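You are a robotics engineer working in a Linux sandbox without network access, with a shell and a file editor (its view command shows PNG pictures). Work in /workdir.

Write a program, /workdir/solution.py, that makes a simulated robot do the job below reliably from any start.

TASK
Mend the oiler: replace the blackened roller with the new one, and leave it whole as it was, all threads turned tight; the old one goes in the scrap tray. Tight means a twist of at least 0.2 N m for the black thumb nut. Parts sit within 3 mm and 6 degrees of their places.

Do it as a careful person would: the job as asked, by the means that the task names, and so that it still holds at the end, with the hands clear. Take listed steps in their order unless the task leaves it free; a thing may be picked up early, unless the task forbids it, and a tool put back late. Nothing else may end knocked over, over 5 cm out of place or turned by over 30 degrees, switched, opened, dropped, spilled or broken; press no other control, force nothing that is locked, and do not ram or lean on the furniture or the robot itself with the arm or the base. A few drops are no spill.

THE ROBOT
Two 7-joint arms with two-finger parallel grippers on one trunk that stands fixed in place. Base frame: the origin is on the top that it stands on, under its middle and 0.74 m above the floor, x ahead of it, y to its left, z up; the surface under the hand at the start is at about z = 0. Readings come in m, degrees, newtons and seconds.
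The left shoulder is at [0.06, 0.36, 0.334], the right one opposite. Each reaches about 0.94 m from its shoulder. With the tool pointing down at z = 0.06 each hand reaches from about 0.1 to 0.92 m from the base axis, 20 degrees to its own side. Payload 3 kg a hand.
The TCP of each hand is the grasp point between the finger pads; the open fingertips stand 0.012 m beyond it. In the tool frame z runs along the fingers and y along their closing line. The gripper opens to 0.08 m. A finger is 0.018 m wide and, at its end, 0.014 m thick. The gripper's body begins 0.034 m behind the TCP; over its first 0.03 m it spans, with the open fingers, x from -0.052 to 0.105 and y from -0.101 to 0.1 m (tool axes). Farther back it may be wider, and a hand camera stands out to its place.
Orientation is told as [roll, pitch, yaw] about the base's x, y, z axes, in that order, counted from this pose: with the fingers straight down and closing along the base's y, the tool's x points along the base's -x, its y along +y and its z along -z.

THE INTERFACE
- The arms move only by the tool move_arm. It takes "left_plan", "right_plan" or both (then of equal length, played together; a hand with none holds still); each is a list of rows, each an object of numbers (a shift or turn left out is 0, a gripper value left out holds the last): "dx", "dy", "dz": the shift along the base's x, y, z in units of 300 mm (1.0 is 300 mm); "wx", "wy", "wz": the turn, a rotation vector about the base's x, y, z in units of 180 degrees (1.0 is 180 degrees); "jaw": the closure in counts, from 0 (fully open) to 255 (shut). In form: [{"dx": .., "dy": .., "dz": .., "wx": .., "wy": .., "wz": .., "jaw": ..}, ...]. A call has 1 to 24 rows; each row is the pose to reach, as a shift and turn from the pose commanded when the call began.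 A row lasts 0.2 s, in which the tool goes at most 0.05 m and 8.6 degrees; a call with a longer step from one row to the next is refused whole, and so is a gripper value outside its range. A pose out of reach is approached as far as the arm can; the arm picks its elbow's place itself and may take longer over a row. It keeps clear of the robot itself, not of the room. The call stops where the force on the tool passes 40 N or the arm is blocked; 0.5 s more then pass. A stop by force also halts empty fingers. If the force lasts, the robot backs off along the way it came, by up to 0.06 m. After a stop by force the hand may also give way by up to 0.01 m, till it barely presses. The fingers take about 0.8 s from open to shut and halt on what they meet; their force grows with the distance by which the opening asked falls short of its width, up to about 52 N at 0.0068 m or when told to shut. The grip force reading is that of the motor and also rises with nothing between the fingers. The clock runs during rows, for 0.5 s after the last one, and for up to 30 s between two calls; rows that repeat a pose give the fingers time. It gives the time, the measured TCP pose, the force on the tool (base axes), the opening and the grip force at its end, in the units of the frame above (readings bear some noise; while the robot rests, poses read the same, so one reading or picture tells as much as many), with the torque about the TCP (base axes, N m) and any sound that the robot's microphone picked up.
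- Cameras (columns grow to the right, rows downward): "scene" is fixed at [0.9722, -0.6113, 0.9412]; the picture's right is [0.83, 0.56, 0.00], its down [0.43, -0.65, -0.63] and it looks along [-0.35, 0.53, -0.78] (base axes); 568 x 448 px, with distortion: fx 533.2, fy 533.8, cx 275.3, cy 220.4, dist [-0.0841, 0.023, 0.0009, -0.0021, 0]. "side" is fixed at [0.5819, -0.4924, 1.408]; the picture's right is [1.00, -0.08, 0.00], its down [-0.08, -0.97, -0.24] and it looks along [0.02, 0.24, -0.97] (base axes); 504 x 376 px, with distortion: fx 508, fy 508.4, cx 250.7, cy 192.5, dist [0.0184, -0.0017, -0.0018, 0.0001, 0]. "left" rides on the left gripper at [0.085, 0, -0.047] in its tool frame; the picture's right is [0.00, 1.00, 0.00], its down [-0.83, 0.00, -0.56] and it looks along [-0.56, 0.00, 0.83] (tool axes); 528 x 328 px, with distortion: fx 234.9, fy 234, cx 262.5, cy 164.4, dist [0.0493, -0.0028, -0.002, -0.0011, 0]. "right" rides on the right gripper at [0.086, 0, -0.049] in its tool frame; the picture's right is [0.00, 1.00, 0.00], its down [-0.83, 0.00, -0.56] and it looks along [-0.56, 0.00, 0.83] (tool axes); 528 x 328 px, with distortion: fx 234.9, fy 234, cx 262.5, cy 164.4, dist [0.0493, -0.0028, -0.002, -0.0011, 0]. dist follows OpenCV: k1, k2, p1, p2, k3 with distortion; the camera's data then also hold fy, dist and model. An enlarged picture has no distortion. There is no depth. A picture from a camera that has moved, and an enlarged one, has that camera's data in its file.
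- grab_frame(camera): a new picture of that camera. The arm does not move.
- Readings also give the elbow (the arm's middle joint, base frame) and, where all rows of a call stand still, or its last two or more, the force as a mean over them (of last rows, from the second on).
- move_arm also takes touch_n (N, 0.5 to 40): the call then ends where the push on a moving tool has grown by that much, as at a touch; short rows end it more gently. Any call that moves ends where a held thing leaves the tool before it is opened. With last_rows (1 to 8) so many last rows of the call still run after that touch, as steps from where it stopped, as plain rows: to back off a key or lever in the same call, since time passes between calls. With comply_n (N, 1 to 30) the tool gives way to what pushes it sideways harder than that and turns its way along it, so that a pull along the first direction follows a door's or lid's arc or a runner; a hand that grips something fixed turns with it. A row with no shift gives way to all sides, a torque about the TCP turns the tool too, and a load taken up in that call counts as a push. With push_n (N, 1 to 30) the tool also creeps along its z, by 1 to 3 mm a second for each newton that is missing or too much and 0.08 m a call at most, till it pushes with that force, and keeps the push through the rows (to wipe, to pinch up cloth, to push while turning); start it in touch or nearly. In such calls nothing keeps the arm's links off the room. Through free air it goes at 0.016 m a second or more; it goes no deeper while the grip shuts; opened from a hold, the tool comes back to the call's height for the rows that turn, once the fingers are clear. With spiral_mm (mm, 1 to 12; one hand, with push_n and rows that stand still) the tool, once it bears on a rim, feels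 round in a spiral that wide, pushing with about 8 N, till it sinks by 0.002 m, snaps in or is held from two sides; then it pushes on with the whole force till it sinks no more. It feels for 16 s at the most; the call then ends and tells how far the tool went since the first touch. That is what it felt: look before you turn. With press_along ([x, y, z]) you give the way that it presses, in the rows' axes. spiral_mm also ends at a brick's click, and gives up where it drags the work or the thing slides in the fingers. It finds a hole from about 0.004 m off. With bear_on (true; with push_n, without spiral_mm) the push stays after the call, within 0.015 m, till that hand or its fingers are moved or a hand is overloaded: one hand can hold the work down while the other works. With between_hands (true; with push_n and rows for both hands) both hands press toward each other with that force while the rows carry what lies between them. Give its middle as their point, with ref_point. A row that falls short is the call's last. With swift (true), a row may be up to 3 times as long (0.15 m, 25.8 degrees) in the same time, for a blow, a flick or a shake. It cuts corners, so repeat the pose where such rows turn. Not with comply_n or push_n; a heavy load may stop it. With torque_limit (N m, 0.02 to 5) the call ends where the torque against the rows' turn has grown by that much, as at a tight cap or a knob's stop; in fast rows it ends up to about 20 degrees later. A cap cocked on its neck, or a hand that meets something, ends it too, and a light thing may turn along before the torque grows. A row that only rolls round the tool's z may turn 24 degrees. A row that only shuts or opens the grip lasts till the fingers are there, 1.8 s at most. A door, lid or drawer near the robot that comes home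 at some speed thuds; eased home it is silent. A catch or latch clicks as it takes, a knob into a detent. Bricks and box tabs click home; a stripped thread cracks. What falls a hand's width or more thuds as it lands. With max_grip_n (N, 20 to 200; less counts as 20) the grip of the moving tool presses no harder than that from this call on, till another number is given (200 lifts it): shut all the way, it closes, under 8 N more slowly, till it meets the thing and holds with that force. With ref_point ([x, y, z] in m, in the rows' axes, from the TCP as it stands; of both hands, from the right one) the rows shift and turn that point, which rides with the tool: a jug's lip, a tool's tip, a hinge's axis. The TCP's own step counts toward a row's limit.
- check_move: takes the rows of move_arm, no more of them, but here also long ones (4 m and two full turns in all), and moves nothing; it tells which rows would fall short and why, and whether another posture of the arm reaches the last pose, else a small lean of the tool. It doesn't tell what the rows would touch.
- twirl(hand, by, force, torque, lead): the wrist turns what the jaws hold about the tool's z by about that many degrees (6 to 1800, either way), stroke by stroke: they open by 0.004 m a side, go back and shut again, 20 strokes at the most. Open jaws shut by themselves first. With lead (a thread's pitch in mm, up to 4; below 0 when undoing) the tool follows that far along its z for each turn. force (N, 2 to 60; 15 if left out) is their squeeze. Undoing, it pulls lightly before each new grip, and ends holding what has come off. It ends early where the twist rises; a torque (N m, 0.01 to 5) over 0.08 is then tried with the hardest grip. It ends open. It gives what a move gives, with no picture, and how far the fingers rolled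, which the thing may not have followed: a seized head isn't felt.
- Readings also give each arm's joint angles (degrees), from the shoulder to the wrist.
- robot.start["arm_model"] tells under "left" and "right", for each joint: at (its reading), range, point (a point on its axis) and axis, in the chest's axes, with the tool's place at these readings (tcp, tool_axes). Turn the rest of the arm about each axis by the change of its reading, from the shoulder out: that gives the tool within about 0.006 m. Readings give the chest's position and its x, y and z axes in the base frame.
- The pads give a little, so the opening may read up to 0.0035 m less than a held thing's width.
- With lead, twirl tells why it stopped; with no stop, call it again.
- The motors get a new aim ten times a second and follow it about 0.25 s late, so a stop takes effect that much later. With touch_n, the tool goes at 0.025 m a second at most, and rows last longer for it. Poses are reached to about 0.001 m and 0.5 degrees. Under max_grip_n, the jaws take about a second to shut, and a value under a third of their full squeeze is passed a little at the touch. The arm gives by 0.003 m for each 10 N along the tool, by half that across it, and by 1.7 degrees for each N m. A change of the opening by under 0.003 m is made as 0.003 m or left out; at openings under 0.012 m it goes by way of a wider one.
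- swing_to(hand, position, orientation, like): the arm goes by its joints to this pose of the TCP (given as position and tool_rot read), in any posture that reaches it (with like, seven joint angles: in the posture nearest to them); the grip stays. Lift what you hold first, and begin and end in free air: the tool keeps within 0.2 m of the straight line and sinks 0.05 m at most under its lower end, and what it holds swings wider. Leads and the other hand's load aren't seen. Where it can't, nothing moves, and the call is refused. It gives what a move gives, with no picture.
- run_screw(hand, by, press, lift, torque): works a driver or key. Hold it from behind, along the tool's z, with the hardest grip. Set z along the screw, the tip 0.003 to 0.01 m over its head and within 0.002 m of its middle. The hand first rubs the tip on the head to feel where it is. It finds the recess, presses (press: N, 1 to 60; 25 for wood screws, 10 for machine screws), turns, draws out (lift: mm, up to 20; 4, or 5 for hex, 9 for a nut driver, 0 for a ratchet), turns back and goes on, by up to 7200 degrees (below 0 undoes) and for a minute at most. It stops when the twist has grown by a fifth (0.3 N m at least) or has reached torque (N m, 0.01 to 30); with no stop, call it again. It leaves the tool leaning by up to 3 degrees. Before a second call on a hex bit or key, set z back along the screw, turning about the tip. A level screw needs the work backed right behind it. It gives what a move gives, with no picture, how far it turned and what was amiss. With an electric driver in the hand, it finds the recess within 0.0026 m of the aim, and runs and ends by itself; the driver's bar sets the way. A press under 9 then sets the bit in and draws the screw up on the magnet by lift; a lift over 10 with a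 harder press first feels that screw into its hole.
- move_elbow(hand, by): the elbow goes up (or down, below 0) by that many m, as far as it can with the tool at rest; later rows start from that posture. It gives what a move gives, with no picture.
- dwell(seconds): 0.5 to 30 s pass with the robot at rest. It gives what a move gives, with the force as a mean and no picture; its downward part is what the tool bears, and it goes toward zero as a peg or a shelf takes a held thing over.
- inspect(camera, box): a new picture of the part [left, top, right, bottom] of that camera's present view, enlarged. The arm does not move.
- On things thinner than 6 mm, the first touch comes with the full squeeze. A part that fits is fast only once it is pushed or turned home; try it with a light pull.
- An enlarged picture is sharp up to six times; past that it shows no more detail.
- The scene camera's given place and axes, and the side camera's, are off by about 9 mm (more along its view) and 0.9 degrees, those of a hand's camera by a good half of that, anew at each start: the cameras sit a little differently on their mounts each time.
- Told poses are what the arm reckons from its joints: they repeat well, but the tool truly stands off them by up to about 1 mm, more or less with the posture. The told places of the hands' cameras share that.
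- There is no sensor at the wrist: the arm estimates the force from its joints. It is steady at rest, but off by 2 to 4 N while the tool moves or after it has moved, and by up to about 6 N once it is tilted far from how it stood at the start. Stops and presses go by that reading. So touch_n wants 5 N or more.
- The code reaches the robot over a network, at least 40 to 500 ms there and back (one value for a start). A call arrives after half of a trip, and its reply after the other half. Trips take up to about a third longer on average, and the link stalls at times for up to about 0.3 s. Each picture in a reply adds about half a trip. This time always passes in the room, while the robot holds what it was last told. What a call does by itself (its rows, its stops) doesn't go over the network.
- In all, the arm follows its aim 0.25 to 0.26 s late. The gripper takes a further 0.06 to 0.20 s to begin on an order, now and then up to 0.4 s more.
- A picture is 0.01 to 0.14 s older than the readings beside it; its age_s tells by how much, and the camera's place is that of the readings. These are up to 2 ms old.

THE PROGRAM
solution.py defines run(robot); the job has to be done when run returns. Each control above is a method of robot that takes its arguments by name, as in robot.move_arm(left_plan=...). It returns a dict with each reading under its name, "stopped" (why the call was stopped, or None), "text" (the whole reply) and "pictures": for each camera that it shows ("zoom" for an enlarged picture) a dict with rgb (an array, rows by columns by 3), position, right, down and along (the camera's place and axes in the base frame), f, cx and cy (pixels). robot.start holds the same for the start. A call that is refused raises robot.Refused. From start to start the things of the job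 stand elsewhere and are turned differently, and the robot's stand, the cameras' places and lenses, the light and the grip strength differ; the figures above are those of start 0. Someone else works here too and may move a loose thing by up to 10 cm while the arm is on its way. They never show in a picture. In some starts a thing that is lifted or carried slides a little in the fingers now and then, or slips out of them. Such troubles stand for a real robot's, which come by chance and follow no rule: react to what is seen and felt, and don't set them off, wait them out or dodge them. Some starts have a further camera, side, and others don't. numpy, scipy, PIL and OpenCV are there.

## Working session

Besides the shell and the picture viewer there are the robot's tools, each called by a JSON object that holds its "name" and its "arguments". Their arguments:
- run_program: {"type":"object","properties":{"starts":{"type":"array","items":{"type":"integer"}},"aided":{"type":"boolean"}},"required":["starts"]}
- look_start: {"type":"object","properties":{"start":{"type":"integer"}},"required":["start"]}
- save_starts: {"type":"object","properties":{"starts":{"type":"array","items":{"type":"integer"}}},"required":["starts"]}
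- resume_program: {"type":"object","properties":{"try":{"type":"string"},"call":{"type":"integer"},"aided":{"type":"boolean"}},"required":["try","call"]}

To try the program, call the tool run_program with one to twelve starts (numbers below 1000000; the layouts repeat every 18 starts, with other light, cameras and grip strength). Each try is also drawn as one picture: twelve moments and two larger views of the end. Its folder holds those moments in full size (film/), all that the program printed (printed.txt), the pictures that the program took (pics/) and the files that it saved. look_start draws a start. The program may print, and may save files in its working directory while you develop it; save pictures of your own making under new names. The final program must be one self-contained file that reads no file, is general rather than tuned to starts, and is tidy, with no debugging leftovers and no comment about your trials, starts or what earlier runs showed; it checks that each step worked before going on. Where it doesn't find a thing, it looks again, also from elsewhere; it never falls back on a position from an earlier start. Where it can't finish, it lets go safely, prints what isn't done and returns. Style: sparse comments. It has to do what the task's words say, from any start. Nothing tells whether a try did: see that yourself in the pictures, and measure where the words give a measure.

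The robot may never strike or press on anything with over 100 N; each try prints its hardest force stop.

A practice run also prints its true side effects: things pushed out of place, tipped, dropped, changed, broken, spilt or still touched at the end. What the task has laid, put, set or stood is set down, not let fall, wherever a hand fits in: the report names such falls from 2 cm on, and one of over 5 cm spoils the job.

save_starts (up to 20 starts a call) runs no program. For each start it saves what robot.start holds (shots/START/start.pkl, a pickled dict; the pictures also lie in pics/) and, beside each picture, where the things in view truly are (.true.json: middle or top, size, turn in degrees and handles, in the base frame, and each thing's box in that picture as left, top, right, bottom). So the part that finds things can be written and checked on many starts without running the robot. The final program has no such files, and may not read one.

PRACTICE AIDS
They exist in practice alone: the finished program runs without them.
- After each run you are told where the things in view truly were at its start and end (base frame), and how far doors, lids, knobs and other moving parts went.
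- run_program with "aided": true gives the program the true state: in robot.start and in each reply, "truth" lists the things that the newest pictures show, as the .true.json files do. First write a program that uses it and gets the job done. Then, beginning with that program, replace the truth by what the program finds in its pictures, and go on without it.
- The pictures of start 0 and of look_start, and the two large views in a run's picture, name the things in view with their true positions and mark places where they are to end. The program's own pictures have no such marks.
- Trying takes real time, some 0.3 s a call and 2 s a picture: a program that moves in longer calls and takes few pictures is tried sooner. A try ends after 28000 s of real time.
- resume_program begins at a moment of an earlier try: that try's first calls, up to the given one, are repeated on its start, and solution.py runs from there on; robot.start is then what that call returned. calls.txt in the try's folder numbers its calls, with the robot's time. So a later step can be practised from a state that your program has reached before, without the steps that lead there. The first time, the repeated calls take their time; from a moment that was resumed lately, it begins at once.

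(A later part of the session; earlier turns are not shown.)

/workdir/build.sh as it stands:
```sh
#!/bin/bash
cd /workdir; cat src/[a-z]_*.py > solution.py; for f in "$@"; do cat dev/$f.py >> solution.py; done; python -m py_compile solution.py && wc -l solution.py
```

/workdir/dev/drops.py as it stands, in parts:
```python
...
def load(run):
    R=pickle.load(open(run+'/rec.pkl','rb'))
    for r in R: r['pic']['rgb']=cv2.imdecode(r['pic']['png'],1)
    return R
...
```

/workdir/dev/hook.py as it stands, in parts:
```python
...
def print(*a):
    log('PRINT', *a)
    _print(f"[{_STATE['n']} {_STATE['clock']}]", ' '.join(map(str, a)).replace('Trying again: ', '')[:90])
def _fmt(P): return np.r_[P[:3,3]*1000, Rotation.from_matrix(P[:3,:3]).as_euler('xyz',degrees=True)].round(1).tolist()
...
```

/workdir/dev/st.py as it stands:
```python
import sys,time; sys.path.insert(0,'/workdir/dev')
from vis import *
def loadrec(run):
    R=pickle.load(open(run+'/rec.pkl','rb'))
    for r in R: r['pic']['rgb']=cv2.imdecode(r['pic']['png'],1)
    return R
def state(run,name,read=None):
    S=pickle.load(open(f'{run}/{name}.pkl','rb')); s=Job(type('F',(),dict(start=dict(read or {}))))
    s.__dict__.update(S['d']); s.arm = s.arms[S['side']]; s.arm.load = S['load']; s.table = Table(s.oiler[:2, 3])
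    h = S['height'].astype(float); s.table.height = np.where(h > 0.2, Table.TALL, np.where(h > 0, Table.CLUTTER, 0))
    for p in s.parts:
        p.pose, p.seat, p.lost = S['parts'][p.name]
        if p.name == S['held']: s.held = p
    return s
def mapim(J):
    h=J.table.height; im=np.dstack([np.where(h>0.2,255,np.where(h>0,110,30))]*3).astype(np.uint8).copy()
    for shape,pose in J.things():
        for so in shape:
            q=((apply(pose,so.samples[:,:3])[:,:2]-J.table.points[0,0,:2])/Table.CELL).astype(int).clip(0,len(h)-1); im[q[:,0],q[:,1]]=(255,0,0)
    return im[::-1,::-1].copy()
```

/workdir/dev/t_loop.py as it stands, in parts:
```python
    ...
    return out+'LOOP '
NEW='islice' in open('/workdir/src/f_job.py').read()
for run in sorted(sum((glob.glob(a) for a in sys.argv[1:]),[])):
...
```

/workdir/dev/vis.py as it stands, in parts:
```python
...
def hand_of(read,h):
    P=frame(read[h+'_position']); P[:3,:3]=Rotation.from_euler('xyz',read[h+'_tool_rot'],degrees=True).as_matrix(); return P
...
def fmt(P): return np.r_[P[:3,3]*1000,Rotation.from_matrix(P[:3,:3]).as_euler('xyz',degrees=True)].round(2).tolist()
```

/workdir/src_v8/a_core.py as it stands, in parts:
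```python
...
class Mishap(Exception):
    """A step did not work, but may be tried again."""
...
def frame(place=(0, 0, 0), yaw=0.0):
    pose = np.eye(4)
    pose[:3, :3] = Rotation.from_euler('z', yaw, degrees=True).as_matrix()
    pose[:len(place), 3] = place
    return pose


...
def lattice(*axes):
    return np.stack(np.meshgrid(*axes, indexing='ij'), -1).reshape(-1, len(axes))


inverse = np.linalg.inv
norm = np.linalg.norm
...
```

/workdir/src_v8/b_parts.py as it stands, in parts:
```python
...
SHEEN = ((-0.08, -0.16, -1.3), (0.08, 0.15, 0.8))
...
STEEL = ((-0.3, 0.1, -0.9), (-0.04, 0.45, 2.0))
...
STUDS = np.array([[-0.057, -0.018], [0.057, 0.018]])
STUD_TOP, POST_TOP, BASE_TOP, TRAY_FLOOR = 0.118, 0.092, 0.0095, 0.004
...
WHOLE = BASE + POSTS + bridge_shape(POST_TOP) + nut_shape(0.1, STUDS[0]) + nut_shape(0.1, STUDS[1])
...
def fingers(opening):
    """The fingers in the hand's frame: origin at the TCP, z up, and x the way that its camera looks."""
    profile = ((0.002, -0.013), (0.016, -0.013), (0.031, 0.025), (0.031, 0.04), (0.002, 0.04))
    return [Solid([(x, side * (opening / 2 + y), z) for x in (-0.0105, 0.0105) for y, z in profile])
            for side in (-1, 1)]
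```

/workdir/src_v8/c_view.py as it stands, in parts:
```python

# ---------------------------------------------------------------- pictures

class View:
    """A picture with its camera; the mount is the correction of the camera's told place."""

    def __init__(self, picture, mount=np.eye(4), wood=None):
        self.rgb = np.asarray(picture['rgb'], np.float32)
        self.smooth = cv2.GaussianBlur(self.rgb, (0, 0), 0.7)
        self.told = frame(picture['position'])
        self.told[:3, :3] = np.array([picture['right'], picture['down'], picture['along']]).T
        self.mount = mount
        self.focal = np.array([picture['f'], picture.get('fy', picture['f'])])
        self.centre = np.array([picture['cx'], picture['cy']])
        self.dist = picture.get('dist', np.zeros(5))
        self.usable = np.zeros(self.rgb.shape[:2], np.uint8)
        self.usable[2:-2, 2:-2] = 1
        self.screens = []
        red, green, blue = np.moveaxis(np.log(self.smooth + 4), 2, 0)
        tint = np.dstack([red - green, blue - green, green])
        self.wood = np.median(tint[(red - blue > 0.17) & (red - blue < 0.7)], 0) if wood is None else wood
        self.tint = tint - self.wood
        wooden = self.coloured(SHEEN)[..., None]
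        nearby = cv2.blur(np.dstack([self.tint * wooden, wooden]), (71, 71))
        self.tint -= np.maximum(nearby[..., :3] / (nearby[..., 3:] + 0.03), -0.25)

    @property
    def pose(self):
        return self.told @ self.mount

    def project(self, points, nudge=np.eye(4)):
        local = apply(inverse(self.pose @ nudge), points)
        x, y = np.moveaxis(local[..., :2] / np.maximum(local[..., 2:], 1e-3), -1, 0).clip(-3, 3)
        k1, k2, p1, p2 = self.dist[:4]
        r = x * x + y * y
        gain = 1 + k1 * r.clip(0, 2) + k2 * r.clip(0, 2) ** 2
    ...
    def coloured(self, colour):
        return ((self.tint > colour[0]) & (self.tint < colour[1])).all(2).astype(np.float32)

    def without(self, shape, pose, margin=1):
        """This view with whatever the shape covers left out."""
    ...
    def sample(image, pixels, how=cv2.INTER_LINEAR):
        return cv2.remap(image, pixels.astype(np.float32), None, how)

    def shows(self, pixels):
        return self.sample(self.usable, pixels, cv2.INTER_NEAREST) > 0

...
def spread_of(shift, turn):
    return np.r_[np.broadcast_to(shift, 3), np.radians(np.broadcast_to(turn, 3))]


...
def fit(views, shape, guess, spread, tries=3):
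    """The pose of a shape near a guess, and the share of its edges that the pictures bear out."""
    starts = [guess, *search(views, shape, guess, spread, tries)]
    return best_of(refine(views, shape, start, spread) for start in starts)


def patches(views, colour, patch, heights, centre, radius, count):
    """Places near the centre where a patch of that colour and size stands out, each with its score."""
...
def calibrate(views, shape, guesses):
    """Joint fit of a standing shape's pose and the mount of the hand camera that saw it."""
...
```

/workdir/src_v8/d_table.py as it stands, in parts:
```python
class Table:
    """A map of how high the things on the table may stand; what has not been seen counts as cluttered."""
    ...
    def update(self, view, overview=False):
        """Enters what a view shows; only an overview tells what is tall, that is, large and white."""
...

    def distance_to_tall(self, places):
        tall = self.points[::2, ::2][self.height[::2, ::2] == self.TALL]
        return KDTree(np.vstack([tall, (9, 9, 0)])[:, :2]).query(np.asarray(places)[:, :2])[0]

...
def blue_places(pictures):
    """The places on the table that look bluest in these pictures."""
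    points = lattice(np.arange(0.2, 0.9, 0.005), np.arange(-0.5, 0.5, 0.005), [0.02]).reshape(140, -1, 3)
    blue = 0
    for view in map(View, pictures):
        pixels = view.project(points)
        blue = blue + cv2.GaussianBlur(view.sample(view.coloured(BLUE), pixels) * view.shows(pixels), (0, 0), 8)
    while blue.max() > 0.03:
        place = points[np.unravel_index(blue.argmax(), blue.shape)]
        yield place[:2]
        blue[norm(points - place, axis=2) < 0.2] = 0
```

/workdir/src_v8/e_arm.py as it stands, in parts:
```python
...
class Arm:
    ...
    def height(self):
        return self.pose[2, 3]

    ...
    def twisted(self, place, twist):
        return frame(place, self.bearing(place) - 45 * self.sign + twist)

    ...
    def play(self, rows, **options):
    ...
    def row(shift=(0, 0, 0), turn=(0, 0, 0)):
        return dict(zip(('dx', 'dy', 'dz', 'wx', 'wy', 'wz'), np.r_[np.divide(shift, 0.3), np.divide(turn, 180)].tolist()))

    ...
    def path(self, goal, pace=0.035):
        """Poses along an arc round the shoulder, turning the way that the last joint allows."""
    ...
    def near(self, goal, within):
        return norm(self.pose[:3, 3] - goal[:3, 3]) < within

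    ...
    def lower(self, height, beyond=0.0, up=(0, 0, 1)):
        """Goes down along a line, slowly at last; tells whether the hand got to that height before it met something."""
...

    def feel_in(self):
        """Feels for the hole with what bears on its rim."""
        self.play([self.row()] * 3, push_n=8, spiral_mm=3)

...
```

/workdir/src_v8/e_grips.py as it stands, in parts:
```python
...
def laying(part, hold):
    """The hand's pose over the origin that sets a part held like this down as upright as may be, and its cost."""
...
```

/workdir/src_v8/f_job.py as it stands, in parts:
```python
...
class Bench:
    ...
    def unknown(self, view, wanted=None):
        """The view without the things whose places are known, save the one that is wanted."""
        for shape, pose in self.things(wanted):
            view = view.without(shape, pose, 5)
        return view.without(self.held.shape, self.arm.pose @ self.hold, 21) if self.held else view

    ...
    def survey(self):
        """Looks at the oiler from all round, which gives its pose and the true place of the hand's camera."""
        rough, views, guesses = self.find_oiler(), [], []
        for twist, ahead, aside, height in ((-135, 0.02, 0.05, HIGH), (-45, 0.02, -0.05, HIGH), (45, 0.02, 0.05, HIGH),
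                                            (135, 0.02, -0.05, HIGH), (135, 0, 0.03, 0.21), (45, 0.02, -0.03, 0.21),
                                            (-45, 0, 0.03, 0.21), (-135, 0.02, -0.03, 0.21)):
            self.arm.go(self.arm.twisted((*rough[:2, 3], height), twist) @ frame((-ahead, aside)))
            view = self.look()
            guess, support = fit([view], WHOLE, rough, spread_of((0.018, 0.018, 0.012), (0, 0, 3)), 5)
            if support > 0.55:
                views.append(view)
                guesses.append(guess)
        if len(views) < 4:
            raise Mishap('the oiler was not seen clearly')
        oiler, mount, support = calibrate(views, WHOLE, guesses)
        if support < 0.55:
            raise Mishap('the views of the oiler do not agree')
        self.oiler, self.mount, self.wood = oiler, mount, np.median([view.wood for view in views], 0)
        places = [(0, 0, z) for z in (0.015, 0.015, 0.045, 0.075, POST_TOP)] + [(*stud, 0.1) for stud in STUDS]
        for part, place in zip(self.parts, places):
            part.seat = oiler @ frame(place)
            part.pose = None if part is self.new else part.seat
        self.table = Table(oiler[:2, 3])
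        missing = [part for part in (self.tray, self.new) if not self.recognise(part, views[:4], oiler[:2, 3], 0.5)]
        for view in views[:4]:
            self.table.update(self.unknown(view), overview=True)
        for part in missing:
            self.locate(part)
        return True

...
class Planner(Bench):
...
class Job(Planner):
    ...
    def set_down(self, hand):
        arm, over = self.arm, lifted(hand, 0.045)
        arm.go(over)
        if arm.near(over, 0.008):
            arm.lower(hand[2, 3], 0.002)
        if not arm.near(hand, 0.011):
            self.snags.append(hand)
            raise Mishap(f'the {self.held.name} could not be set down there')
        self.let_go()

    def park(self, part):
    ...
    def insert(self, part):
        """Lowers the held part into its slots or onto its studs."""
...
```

View /tmp/a.png

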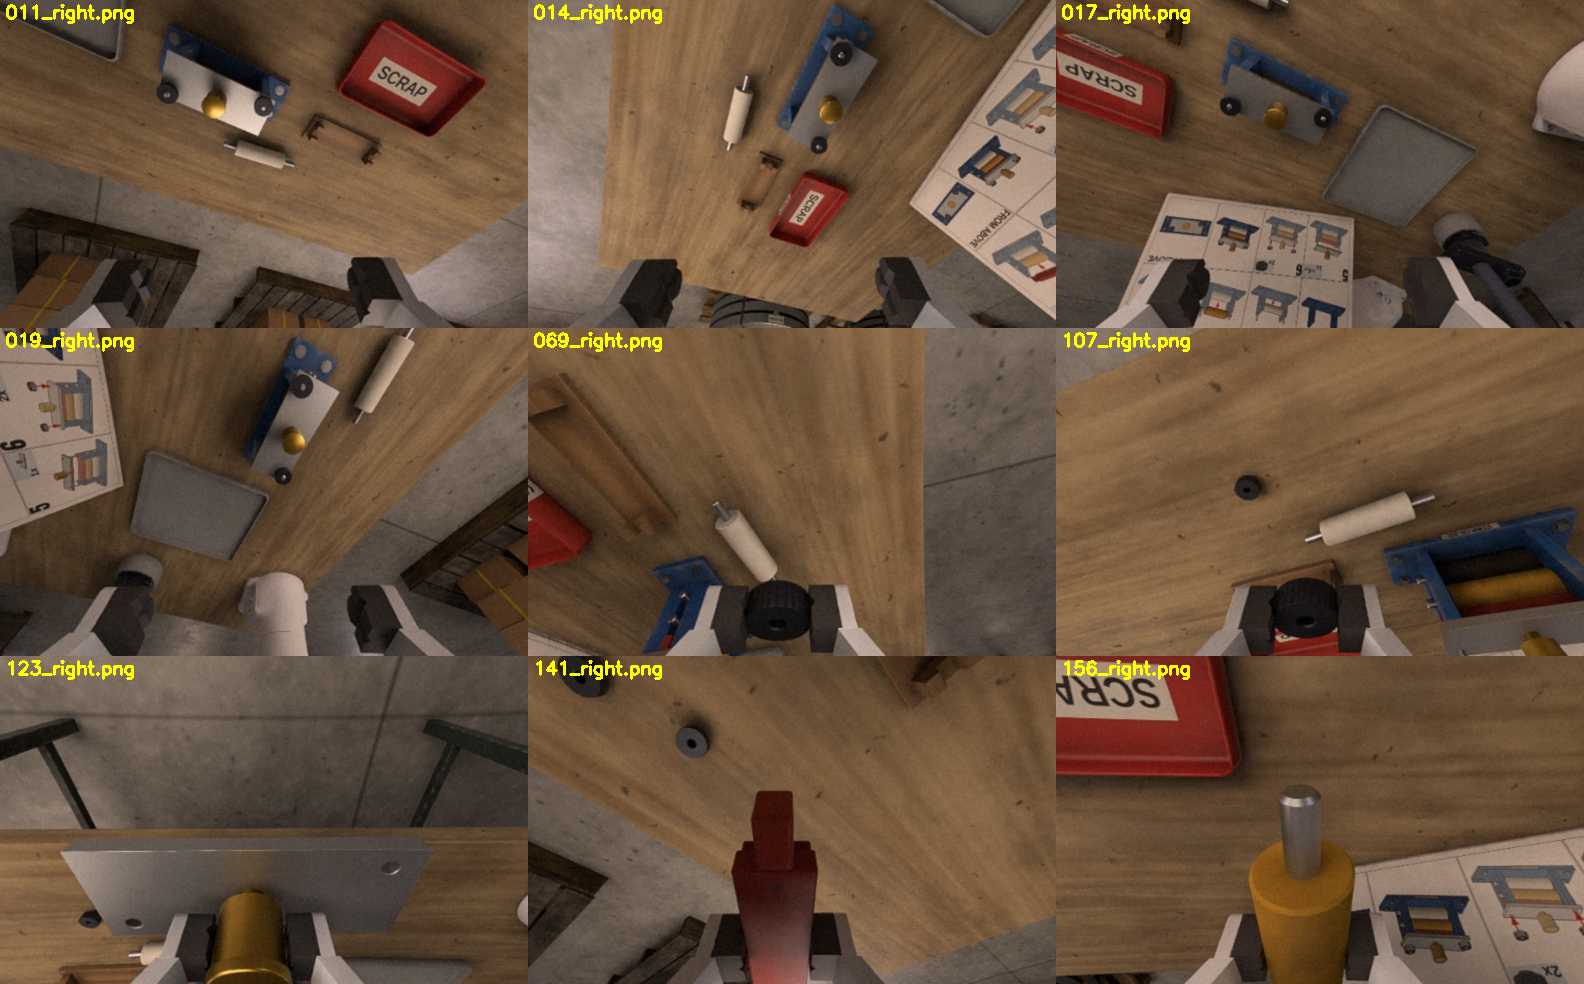

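```bash
cd /workdir && cat > dev/r334.py <<'EOF'
import sys,glob,json,time; sys.path.insert(0,'/workdir/dev')
from st import *
_R=loadrec('runs/041_start220')[0]; CAM=inverse(hand_of(_R['read'],'right'))@View(_R['pic']).told
def pics(run):
    out=[]
    for f in sorted(glob.glob(f'{run}/pics/*.json')):
        if '/000_' in f: continue
        out.append(f)
    return out
def view(f,mount=np.eye(4),wood=None,op=0.08):
    d=json.load(open(f)); d['rgb']=cv2.imread(f[:-4]+'png')[...,::-1]
    v=View(d,mount,wood); return v.without(fingers(op),v.told@inverse(CAM))
if __name__=='__main__':
    RUN='runs/046_start334'; F=pics(RUN)[1:9]
    rough=frame((0.5,-0.145)); V=[view(f) for f in F]
    G=[fit([v],WHOLE,rough,spread_of((0.018,0.018,0.012),(0,0,3)),5)[0] for v in V]
    oiler,mount,s=calibrate(V,WHOLE,G); print(fmt(oiler),fmt(mount),s,[v.wood.round(2) for v in V])
    J=state('runs/041_start220','state1'); J.oiler,J.mount,J.wood=oiler,mount,np.median([v.wood for v in V],0); J.snags=[]
    places = [(0, 0, z) for z in (0.015, 0.015, 0.045, 0.075, POST_TOP)] + [(*stud, 0.1) for stud in STUDS]
    for part, place in zip(J.parts, places): part.seat=oiler@frame(place); part.pose=part.seat; part.lost=False
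    J.new.pose=frame((0.608,-0.248),5); J.tray.pose=frame((0.765,-0.03)); J.table=Table(oiler[:2,3])
    ims=[];top=[]
    for v in V[:4]:
        J.table.update(J.unknown(v),overview=True); ims.append(mapim(J))
        px=v.project(J.table.points); t=v.sample(v.tint,px)*v.shows(px)[...,None]
        top.append((128+t*[600,600,0]).clip(0,255).astype(np.uint8)[::-1,::-1,[0,1,1]])
    cv2.imwrite('/tmp/a.png',np.vstack([np.hstack(ims),np.hstack(top)])[...,::-1])
    v=V[0]
    for name,(x,y) in dict(wood=(60,120),wood2=(400,200),floor=(150,215),floor2=(250,250),floor3=(480,270)).items():
        r,g,b=np.log(v.smooth[y-4:y+4,x-4:x+4].mean((0,1))+4); print(name,np.round([r-g,b-g,g],2),v.tint[y-4:y+4,x-4:x+4].mean((0,1)).round(2))
EOF
python dev/r334.py; grep -h "set_down>lower" runs/041_start22[0-4]/log.txt | cut -c1-230 | awk '{print}' | sed -E 's/J \[.*\] STOP/STOP/; s/J \[.*\]//' | cut -c1-200 | head -24
```

```text
[499.26, -144.02, 0.0, 0.0, 0.0, 0.02] [3.98, -3.97, 2.58, 0.37, 0.54, 0.16] 0.7526269391851869 [array([ 0.25, -0.33,  4.45], dtype=float32), array([ 0.25, -0.32,  4.67], dtype=float32), array([ 0.25, -0.35,  4.32], dtype=float32), array([ 0.19, -0.18,  4.38], dtype=float32), array([ 0.26, -0.34,  4.37], dtype=float32), array([ 0.26, -0.36,  4.38], dtype=float32), array([ 0.25, -0.33,  4.42], dtype=float32), array([ 0.26, -0.33,  4.34], dtype=float32)]
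wood [ 0.28 -0.37  4.43] [ 0.01 -0.01  0.04]
wood2 [ 0.26 -0.35  4.73] [ 0.   -0.01  0.04]
floor [ 0.13 -0.13  4.59] [-0.13  0.21  0.2 ]
floor2 [ 0.13 -0.13  4.77] [-0.13  0.2   0.35]
floor3 [ 0.12 -0.07  4.84] [-0.13  0.24  0.25]
87 221.8 take_off>park>set_down>lower [0.7061, -0.2641, 0.0159] [0.1, 0.0, 156.5] F [-1.8, 2.4, 4.2] Tz 0.21 op 0.0234 40.4  
102 248.1 take_off>park>set_down>lower [0.4959, -0.2641, 0.0319] [-0.2, -1.1, 89.9] F [-1.3, 2.1, -3.5] Tz 0.2 op 0.0278 41.0 STOP stopped in row 13 (right hand): the force on the tool changed by 
116 276.0 take_off>park>set_down>lower [0.6006, -0.3546, 0.0146] [0.1, -0.3, -0.3] F [-0.4, 0.0, 1.7] Tz 0.1 op 0.0234 41.6  
128 300.2 take_off>park>set_down>lower [0.7811, -0.2791, 0.0182] [-0.1, 0.1, 44.9] F [-0.9, -0.1, 3.0] Tz 0.15 op 0.0291 41.2  
140 327.5 throw_out>park>set_down>lower [0.3609, -0.3097, 0.0188] [0.1, -0.5, 135.1] F [0.1, 0.9, -0.2] Tz 0.15 op 0.0291 40.7 STOP stopped in row 13 (right hand): the force on the tool changed by as
160 362.2 throw_out>scrap>set_down>lower [0.8253, -0.0286, 0.0223] [-0.2, -15.3, 0.1] F [-0.5, 1.2, 0.9] Tz 0.07 op 0.0294 40.6  
52 121.4 take_off>park>set_down>lower [0.5543, -0.3089, 0.0147] [0.0, 0.1, 156.8] F [-1.6, 3.9, 0.1] Tz 0.17 op 0.0236 41.9 STOP stopped in row 14 (right hand): the force on the tool changed by a
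85 209.7 take_off>park>set_down>lower [0.4649, -0.2789, 0.0152] [0.1, 0.0, 156.7] F [-1.3, 1.8, 0.7] Tz 0.13 op 0.0235 41.7 STOP stopped in row 14 (right hand): the force on the tool changed by 
100 235.4 take_off>park>set_down>lower [0.7346, -0.3229, 0.0328] [0.3, -0.6, 134.9] F [-0.8, 2.5, -4.1] Tz 0.04 op 0.0278 42.1 STOP stopped in row 14 (right hand): the force on the tool changed b
115 260.6 take_off>park>set_down>lower [0.4496, -0.3542, 0.016] [0.1, 1.4, 134.4] F [-2.0, 3.0, 1.7] Tz 0.11 op 0.0235 42.1 STOP stopped in row 12 (right hand): the force on the tool changed by a
116 262.1 take_off>park>set_down>lower [0.4496, -0.3541, 0.0146] [0.1, 1.0, 134.5] F [-2.3, 3.3, 0.2] Tz 0.1 op 0.0235 42.1 STOP stopped in row 5 (right hand): the force on the tool changed by as
129 286.3 take_off>park>set_down>lower [0.5396, -0.369, 0.0182] [0.1, -0.9, 134.5] F [-2.4, 2.8, -1.4] Tz 0.08 op 0.029 42.2 STOP stopped in row 14 (right hand): the force on the tool changed by
143 315.8 throw_out>park>set_down>lower [0.3589, -0.294, 0.0174] [0.2, -0.7, 43.9] F [0.3, 4.4, 0.6] Tz 0.03 op 0.0291 42.0 STOP stopped in row 13 (right hand): the force on the tool changed by 
163 347.7 throw_out>scrap>set_down>lower [0.8141, -0.0272, 0.0226] [-0.5, 14.7, 179.4] F [-2.1, 1.0, 0.4] Tz 0.08 op 0.0293 42.3  
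181 381.1 put_in>park>set_down>lower [0.6149, -0.324, 0.0182] [0.0, -0.5, -55.4] F [-1.0, 2.4, 0.4] Tz 0.18 op 0.029 42.2 STOP stopped in row 14 (right hand): the force on the tool changed by as
50 134.5 take_off>park>set_down>lower [0.5514, -0.309, 0.0141] [0.0, -0.1, 159.2] F [-1.9, -2.5, 4.1] Tz -0.02 op 0.0236 40.0  
79 223.6 take_off>park>set_down>lower [0.4756, -0.3085, 0.0145] [-0.2, -0.1, 158.1] F [-1.1, -2.4, 4.9] Tz -0.1 op 0.0236 39.4  
93 252.2 take_off>park>set_down>lower [0.716, -0.2936, 0.0325] [0.0, -0.9, 134.7] F [1.1, -2.1, -1.3] Tz 0.07 op 0.0278 40.1 STOP stopped in row 14 (right hand): the force on the tool changed by 
106 281.2 take_off>park>set_down>lower [0.4011, -0.2795, 0.0156] [0.5, 0.7, 44.4] F [-0.2, -0.3, 2.7] Tz 0.11 op 0.0236 40.3 STOP stopped in row 12 (right hand): the force on the tool changed b
121 310.8 take_off>park>set_down>lower [0.5057, -0.3683, 0.0182] [-0.2, -0.2, 0.1] F [0.2, -2.0, 0.9] Tz 0.12 op 0.029 40.2 STOP stopped in row 13 (right hand): the force on the tool changed by
133 340.1 throw_out>park>set_down>lower [0.8206, -0.3251, 0.0194] [0.2, -0.7, 44.9] F [0.4, -2.2, 3.4] Tz 0.05 op 0.029 39.8  
152 376.2 throw_out>scrap>set_down>lower [0.7743, -0.0282, 0.0222] [0.0, -0.1, -0.7] F [0.0, -1.7, 2.0] Tz 0.08 op 0.029 39.3 STOP stopped in row 14 (right hand): the force on the tool changed by
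170 413.7 put_in>park>set_down>lower [0.3859, -0.3994, 0.0246] [-0.1, -1.2, 123.9] F [-0.1, -3.4, 0.4] Tz 0.09 op 0.0288 40.3 STOP stopped in row 13 (right hand): the force on the tool changed by 
```

View /tmp/a.png

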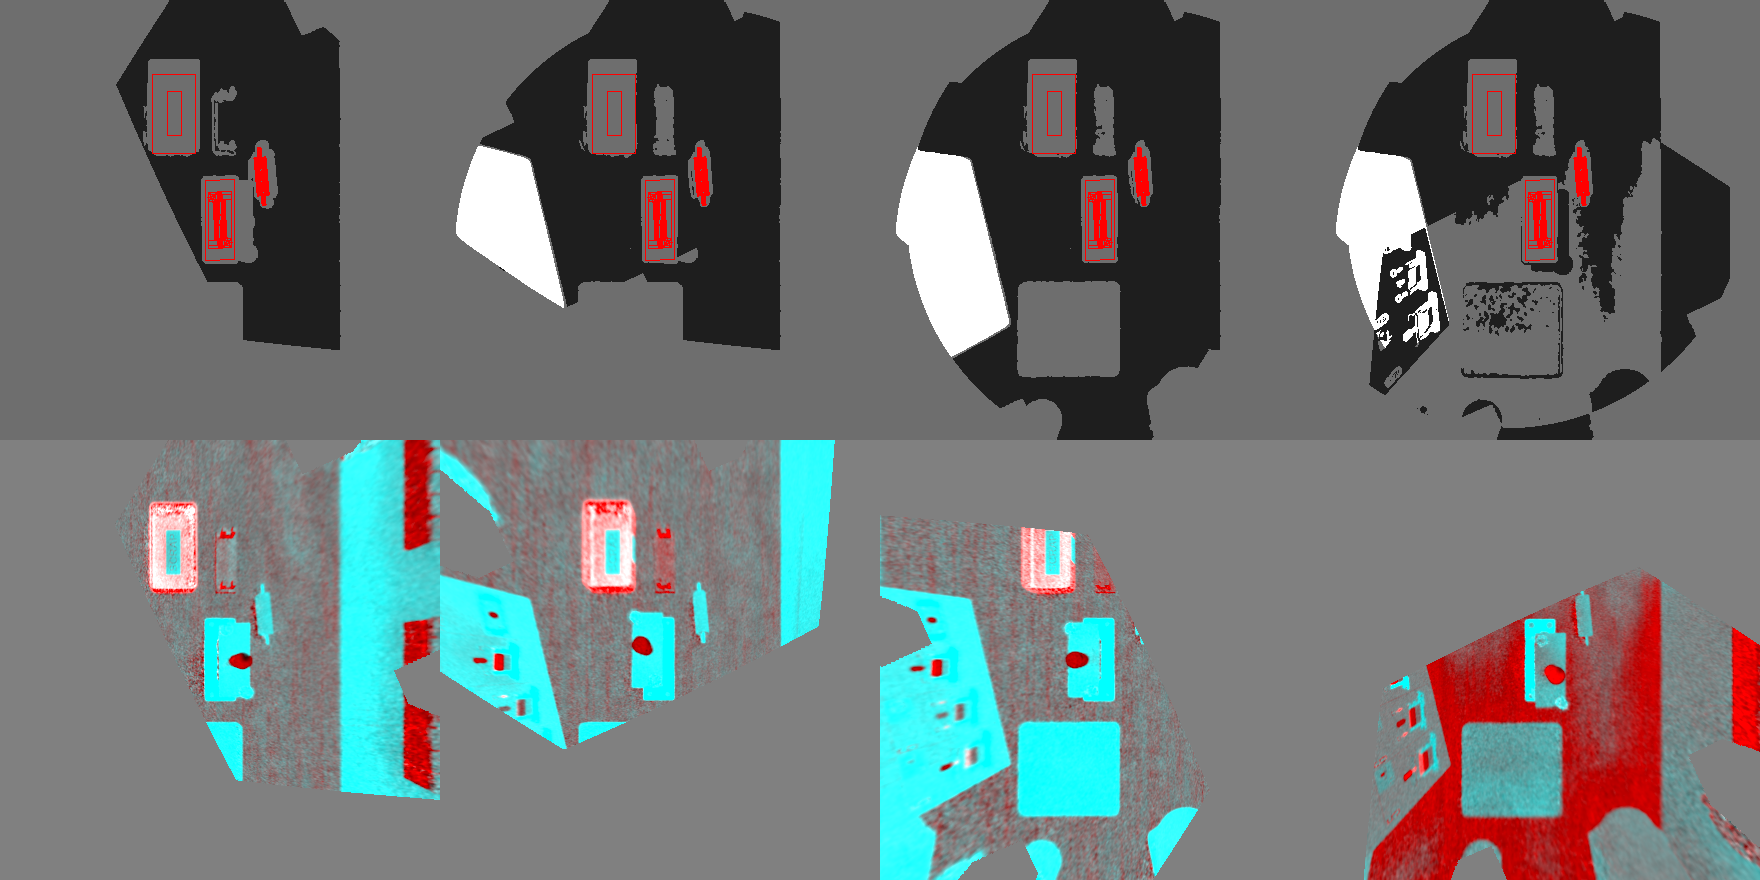

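```bash
cd /workdir && cat > dev/t_wood.py <<'EOF'
import sys,glob,json,time; sys.path.insert(0,'/workdir/dev')
from r334 import *
def old(v,tint):
    w=tint[...,0]-tint[...,1]; return np.median(tint[(w>0.17)&(w<0.7)],0)
def new(v,tint,q=70):
    px=v.project(lattice(np.arange(0.2,0.9,0.01),np.arange(-0.45,0.45,0.01),[0]))[None]
    t=v.sample(tint,px)[v.shows(px)]
    if len(t)<50: return np.zeros(3)
    w=t[:,0]-t[:,1]
    return np.median(t[np.abs(w-np.percentile(w,q))<0.1],0)
def tint(v):
    r,g,b=np.moveaxis(np.log(v.smooth+4),2,0); return np.dstack([r-g,b-g,g])
seen=set(); rows=[]
for run in sorted(glob.glob('runs/0*_start*'))[::-1]:
    s=run.split('start')[1]; F=pics(run)
    if s in seen or len(F)<25 or not glob.glob(run+'/pics/000_scene.json'): continue
    try: V=[view(f) for f in F[:9]]
    except Exception as e: continue
    if abs(V[1].told[2,3]-0.409)>0.01: continue
    seen.add(s); T=[tint(v) for v in V]
    O=np.array([old(v,t) for v,t in zip(V,T)]); N=np.array([new(v,t) for v,t in zip(V,T)])
    dev=lambda A: np.abs(A-np.median(A,0))[:,:2].max()
    S=[]
    for f in glob.glob(run+'/pics/000_*.json'):
        d=json.load(open(f)); d['rgb']=cv2.imread(f[:-4]+'png')[...,::-1]; v=View(d); t=tint(v); S.append((f[-9:-5],np.abs(old(v,t)-new(v,t))[:2].max().round(2).item()))
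    m=np.median(N,0); rows.append((dev(O),dev(N),m[0]-m[1],*(m-np.median(O,0))))
    if dev(O)>0.05 or dev(N)>0.05 or max(x for _,x in S)>0.08: print(s,np.round(rows[-1],3),S)
R=np.array(rows); print(len(R)); print(np.percentile(R,[0,5,50,95,100],axis=0).round(3))
EOF
timeout 560 python dev/t_wood.py 2>&1 | tail -50
```

```text
334 [ 0.145  0.019  0.633  0.016 -0.036  0.039] [('left', 0.03999999910593033), ('cene', 0.009999999776482582), ('side', 0.0), ('ight', 0.03999999910593033)]
326 [ 0.02   0.028  0.506  0.004 -0.006  0.026] [('left', 0.009999999776482582), ('cene', 0.15000000596046448), ('side', 0.07000000029802322), ('ight', 0.019999999552965164)]
316 [ 0.022  0.024  0.505  0.018 -0.017  0.027] [('left', 0.03999999910593033), ('cene', 0.12999999523162842), ('side', 0.009999999776482582), ('ight', 0.009999999776482582)]
306 [ 0.027  0.029  0.56   0.03  -0.022  0.035] [('left', 0.019999999552965164), ('cene', 0.1599999964237213), ('side', 0.029999999329447746), ('ight', 0.019999999552965164)]
231 [ 0.017  0.018  0.532  0.007 -0.019 -0.055] [('left', 0.0), ('cene', 0.0), ('side', 0.25999999046325684), ('ight', 0.019999999552965164)]
206 [ 0.025  0.02   0.522  0.008 -0.006  0.035] [('left', 0.14000000059604645), ('cene', 0.019999999552965164), ('side', 0.019999999552965164), ('ight', 0.009999999776482582)]
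128 [ 0.021  0.029  0.533  0.009 -0.008  0.029] [('left', 0.0), ('cene', 0.09000000357627869), ('side', 0.009999999776482582), ('ight', 0.019999999552965164)]
125 [ 0.022  0.018  0.644  0.019 -0.034 -0.   ] [('left', 0.0), ('cene', 0.009999999776482582), ('side', 0.0), ('ight', 0.20000000298023224)]
112 [ 0.021  0.021  0.467  0.006 -0.01   0.022] [('left', 0.10999999940395355), ('cene', 0.009999999776482582), ('side', 0.0), ('ight', 0.0)]
41 [ 0.017  0.06   0.571  0.04  -0.027  0.068] [('left', 0.009999999776482582), ('cene', 0.03999999910593033), ('side', 0.009999999776482582), ('ight', 0.03999999910593033)]
38 [ 0.021  0.021  0.452  0.002 -0.005  0.033] [('left', 0.0), ('cene', 0.14000000059604645), ('side', 0.0), ('ight', 0.0)]
146
[[ 0.007  0.01   0.212 -0.007 -0.044 -0.124]
 [ 0.015  0.015  0.299 -0.002 -0.021 -0.055]
 [ 0.02   0.023  0.415  0.002 -0.004  0.019]
 [ 0.027  0.034  0.537  0.017  0.002  0.098]
 [ 0.145  0.06   0.644  0.04   0.006  0.157]]
```

```bash
cd /workdir && python - <<'EOF'
p='src/c_view.py'; s=open(p).read()
old=s[s.index("        red, green, blue = np.moveaxis"):s.index("    @property\n    def pose(self):")]
new='''        self.balance(wood)

    def balance(self, wood=None):
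        """Counts colours from that of the table, which is the warmest of the large areas ahead of the robot."""
        red, green, blue = np.moveaxis(np.log(self.smooth + 4), 2, 0)
        tint = np.dstack([red - green, blue - green, green])
        if wood is None:
            pixels = self.project(WORKSPACE[::2, ::2])
            ahead = self.shows(pixels)
            samples = self.sample(tint, pixels)[ahead] if ahead.sum() > 50 else tint.reshape(-1, 3)
            warmth = samples[:, 0] - samples[:, 1]
            wood = np.median(samples[np.abs(warmth - np.percentile(warmth, 70, method='lower')) < 0.13], 0)
        self.wood, self.tint = wood, tint - wood
        wooden = self.coloured(SHEEN)[..., None]
        nearby = cv2.blur(np.dstack([self.tint * wooden, wooden]), (71, 71))
        self.tint -= np.maximum(nearby[..., :3] / (nearby[..., 3:] + 0.03), -0.25)

'''
s=s.replace(old,new)
s=s.replace('''# ---------------------------------------------------------------- pictures

''','''# ---------------------------------------------------------------- pictures

WORKSPACE = lattice(np.arange(0.2, 0.9, 0.005), np.arange(-0.5, 0.5, 0.005), [0.02]).reshape(140, -1, 3)


''')
open(p,'w').write(s)
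p='src/d_table.py'; s=open(p).read()
s=s.replace('''    points = lattice(np.arange(0.2, 0.9, 0.005), np.arange(-0.5, 0.5, 0.005), [0.02]).reshape(140, -1, 3)
    blue = 0
    for view in map(View, pictures):
        pixels = view.project(points)''','''    blue = 0
    for view in map(View, pictures):
        pixels = view.project(WORKSPACE)''').replace('''        place = points[np.unravel_index(blue.argmax(), blue.shape)]
        yield place[:2]
        blue[norm(points - place, axis=2) < 0.2] = 0''','''        place = WORKSPACE[np.unravel_index(blue.argmax(), blue.shape)]
        yield place[:2]
        blue[norm(WORKSPACE - place, axis=2) < 0.2] = 0''')
s=s.replace('''    def distance_to_tall(self, places):''','''    def block(self, place):
        """Enters that nothing can be laid round a place."""
        self.height[(norm(self.points[..., :2] - place, axis=2) < 0.08) & (self.height == 0)] = self.CLUTTER

    def distance_to_tall(self, places):''')
open(p,'w').write(s)
p='src/f_job.py'; s=open(p).read()
s=s.replace('''np.median([view.wood for view in views], 0)
''','''np.median([view.wood for view in views], 0)
        for view in views:
            view.balance(self.wood)
''')
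s=s.replace('''            arm.lower(hand[2, 3], 0.002)
        if not arm.near(hand, 0.011):
''','''            arm.lower(hand[2, 3], 0.002)
        if arm.height < hand[2, 3] - 0.001 and not arm.feel_down():
            self.table.block(hand[:2, 3])
            raise Mishap(f'nothing bears the {self.held.name} there')
        if not arm.near(hand, 0.011):
''')
open(p,'w').write(s)
p='src/e_arm.py'; s=open(p).read()
s=s.replace('''    def feel_in(self):''','''    def feel_down(self):
        """Creeps on downward; tells whether the hand met something."""
        before = self.height
        self.play([self.row((0, 0, -depth)) for depth in np.linspace(0.001, 0.012, 12)], touch_n=7)
        return self.height > before - 0.009

    def feel_in(self):''')
open(p,'w').write(s)
EOF
./build.sh; cat > dev/t_wood.py <<'EOF'
import sys,glob,json,time; sys.path.insert(0,'/workdir/dev')
from r334 import *
seen=set(); rows=[]; maps=[]
for run in sorted(glob.glob('runs/0*_start*'))[::-1]:
    s=run.split('start')[1]; F=pics(run)
    if s in seen or len(F)<25 or not glob.glob(run+'/pics/000_scene.json'): continue
    try: V=[view(f) for f in F[:9]]
    except Exception as e: continue
    if abs(V[1].told[2,3]-0.409)>0.01: continue
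    seen.add(s); N=np.array([v.wood for v in V]); m=np.median(N,0)
    P=[]
    for f in glob.glob(run+'/pics/000_*.json'):
        d=json.load(open(f)); d['rgb']=cv2.imread(f[:-4]+'png')[...,::-1]; P.append(d)
    c=np.mean([v.told[:2,3] for v in V[1:5]],0); b=next(blue_places(P),np.zeros(2))
    st=patches(V[:1],STEEL,(0.07,0.028),[0.1],b,0.2,3); k=[i for i,(p,q) in enumerate(st) if norm(p[:2,3]-c)<0.035]
    rows.append((np.abs(N-m)[:,:2].max(),norm(b-c),k[0] if k else 9))
    if rows[-1][0]>0.05 or rows[-1][1]>0.1 or rows[-1][2]: print(s,np.round(rows[-1],3))
R=np.array(rows); print(len(R)); print(np.percentile(R,[0,5,50,95,100],axis=0).round(3))
EOF
timeout 560 python dev/t_wood.py 2>&1 | tail -30; sed -i 's/^    for v in V\[:4\]:$/    for v in V[:4]:\n        v.balance(J.wood)/' dev/r334.py; python dev/r334.py | head -1 | cut -c1-100
```

```text
1517 solution.py
338 [0.054 0.046 0.   ]
307 [0.052 0.052 0.   ]
135 [0.03  0.329 9.   ]
117 [0.024 0.19  9.   ]
66 [0.06  0.035 0.   ]
62 [0.054 0.057 0.   ]
59 [0.051 0.058 0.   ]
41 [0.055 0.031 0.   ]
146
[[0.013 0.011 0.   ]
 [0.017 0.022 0.   ]
 [0.024 0.041 0.   ]
 [0.046 0.058 0.   ]
 [0.06  0.329 9.   ]]
[499.26, -144.02, 0.0, 0.0, 0.0, 0.02] [3.98, -3.97, 2.58, 0.37, 0.54, 0.16] 0.7526269391851869 [arr
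```

```bash
cd /workdir && cat > /tmp/t.py <<'EOF'
import sys,glob,json,importlib.util; sys.path.insert(0,'/workdir/dev')
from r334 import *
import final_v3 as old
for s in (135,117):
    run=sorted(glob.glob(f'runs/0*_start{s}'))[-1]; P=[]
    for f in sorted(glob.glob(run+'/pics/000_*.json')):
        d=json.load(open(f)); d['rgb']=cv2.imread(f[:-4]+'png')[...,::-1]; P.append(d); print(f[-10:],View(d).wood.round(2),old.View(d).wood.round(2))
    print(run,[p.round(2) for p in blue_places(P)],[p.round(2) for p in old.blue_places(P)],[view(f).told[:2,3].round(2) for f in pics(run)[:6]])
EOF
cp /tmp/t.py ./t_tmp.py; python t_tmp.py; rm t_tmp.py
```

```text
_left.json [ 0.12 -0.23  4.6 ] [ 0.12 -0.23  4.57]
right.json [ 0.09 -0.24  4.57] [ 0.09 -0.24  4.54]
scene.json [ 0.12 -0.27  4.65] [ 0.12 -0.27  4.63]
_side.json [ 0.15 -0.26  4.56] [ 0.15 -0.26  4.61]
runs/035_start135 [array([ 0.55, -0.15]), array([0.58, 0.19]), array([0.32, 0.31]), array([ 0.35, -0.15])] [array([ 0.55, -0.15]), array([0.58, 0.19]), array([0.32, 0.31]), array([ 0.35, -0.15])] [array([ 0.47, -0.18]), array([0.61, 0.27]), array([0.33, 0.39]), array([ 0.52, -0.18]), array([0.63, 0.23]), array([ 0.51, -0.39])]
_left.json [ 0.11 -0.26  4.78] [ 0.11 -0.26  4.79]
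right.json [ 0.09 -0.25  4.71] [ 0.09 -0.25  4.7 ]
scene.json [ 0.15 -0.3   4.68] [ 0.15 -0.3   4.68]
_side.json [ 0.19 -0.31  4.83] [ 0.18 -0.31  4.85]
runs/029_start117 [array([ 0.55, -0.15]), array([0.58, 0.2 ]), array([ 0.35, -0.14]), array([0.33, 0.27])] [array([ 0.55, -0.15]), array([0.58, 0.2 ]), array([ 0.35, -0.14]), array([0.33, 0.27])] [array([ 0.47, -0.18]), array([0.6 , 0.28]), array([ 0.28, -0.19]), array([ 0.52, -0.18]), array([0.63, 0.23]), array([ 0.51, -0.4 ])]
```

View /tmp/a.png

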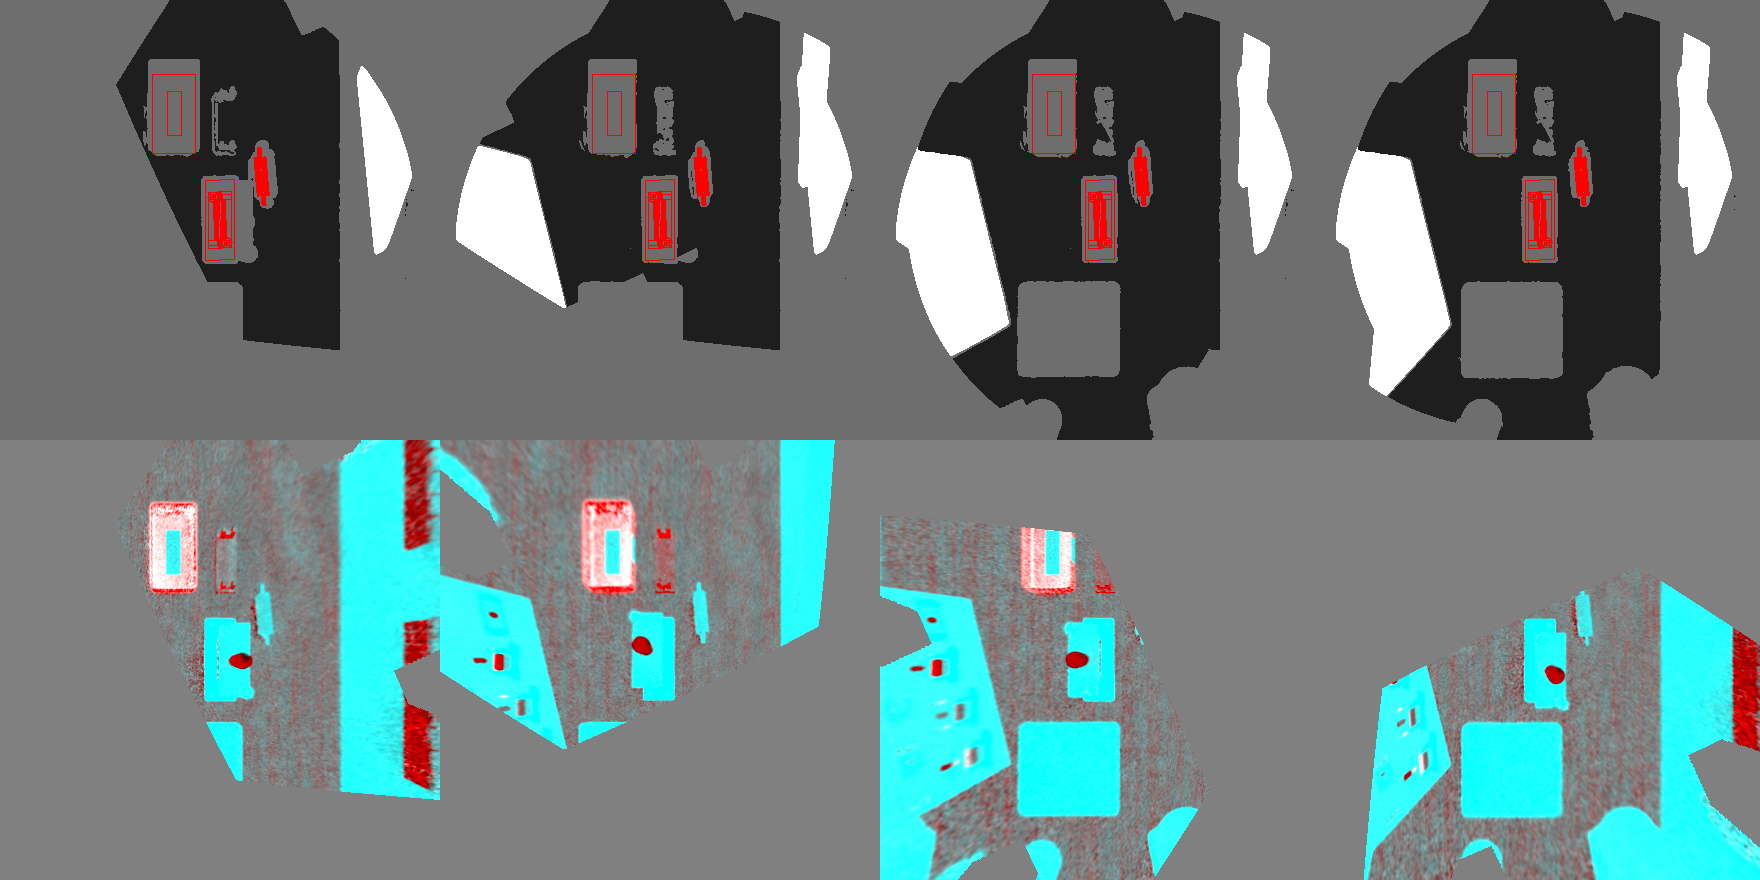

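```bash
cd /workdir && cat > dev/t_wood2.py <<'EOF'
import sys,glob,json,time; sys.path.insert(0,'/workdir/dev'); sys.path.insert(0,'/workdir')
from r334 import *
import final_v3 as old
def oview(f):
    d=json.load(open(f)); d['rgb']=cv2.imread(f[:-4]+'png')[...,::-1]
    v=old.View(d); return v.without(fingers(0.08),v.told@inverse(CAM))
def mk(V,c):
    T=Table(c)
    for v in V: T.update(v,overview=True)
    _,l=cv2.connectedComponents((T.height==0).astype(np.uint8)); bare=l==1+np.bincount(l.ravel(),minlength=2)[1:].argmax()
    return bare,T.height>0.2,T.points
seen=set(); rows=[]; out={}
for run in sorted(glob.glob('runs/0*_start*'))[::-1]:
    s=run.split('start')[1]; F=pics(run)
    if s in seen or len(F)<25 or not glob.glob(run+'/pics/000_scene.json'): continue
    Z=[json.load(open(f))['position'][2] for f in F[:16]]; k=next((i for i,z in enumerate(Z) if abs(z-0.259)<0.01),0)
    if k<5: continue
    seen.add(s); F=F[k-4:k+4]; V=[view(f) for f in F]; c=np.mean([v.told[:2,3] for v in V[:4]],0)
    A=mk([oview(f) for f in F[:4]],c); B=mk(V[:4],c); w=np.median([v.wood for v in V],0)
    for v in V[:4]: v.balance(w)
    C=mk(V[:4],c); out[s]=(A[:2],B[:2],C[:2])
    on=np.abs(A[2][...,1])<0.45; a=lambda m: m.sum()*0.0625
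    rows.append([a(X[0]&~A[0]) for X in (B,C)]+[a(~X[0]&A[0]) for X in (B,C)]+[a(X[1]&on) for X in (A,B,C)]+[a(X[1]&~on) for X in (A,B,C)])
    r=rows[-1]
    if max(r[:4])>100 or min(r[4:7])<0.75*max(r[4:7]): print(s,np.round(r).astype(int))
R=np.array(rows); print(len(R),'gainB gainC lossB lossC | tall on A B C | tall off A B C (cm2)'); print(np.percentile(R,[0,5,50,95,100],axis=0).round().astype(int))
pickle.dump(out,open('/tmp/maps.pkl','wb'))
EOF
timeout 570 python dev/t_wood2.py 2>&1 | tail -40
```

```text
334 [2076 2075  706  707  665 1092 1092    0    0  456]
307 [ 260    1    1   37 1066 1027 1078  699  119  794]
62 [   5    7  136  134 1442 1487 1453  612  886  870]
146 gainB gainC lossB lossC | tall on A B C | tall off A B C (cm2)
[[   0    0    0    0  665  762  733    0    0    0]
 [   0    0    0    0  814  815  813  126    0  128]
 [   1    2    1    1 1083 1088 1086  526  382  573]
 [  10   28   11   11 1665 1681 1863  754  766  833]
 [2076 2075  706  707 2366 2342 2299 1103 1246 1106]]
```

```bash
cd /workdir && cat > dev/inject4.py <<'EOF'
# ======== a parking spot beyond the table's edge
_fs = Planner.free_spot; _ONCE = set()
def _fs2(s, part):
    hand = _fs(s, part)
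    if part in (s.bridge, s.wick) and part not in _ONCE:
        _ONCE.add(part); hand = s.arm.twisted((0.485, -0.56, 0), 0) @ laying(part, s.hold)[0]; log('FORCED', _fmt(hand))
    return hand
Planner.free_spot = _fs2
_steps = Job.steps; Job.steps = lambda s: _steps(s)[:5]
EOF
./build.sh hook inject4
```

```text
1627 solution.py
```

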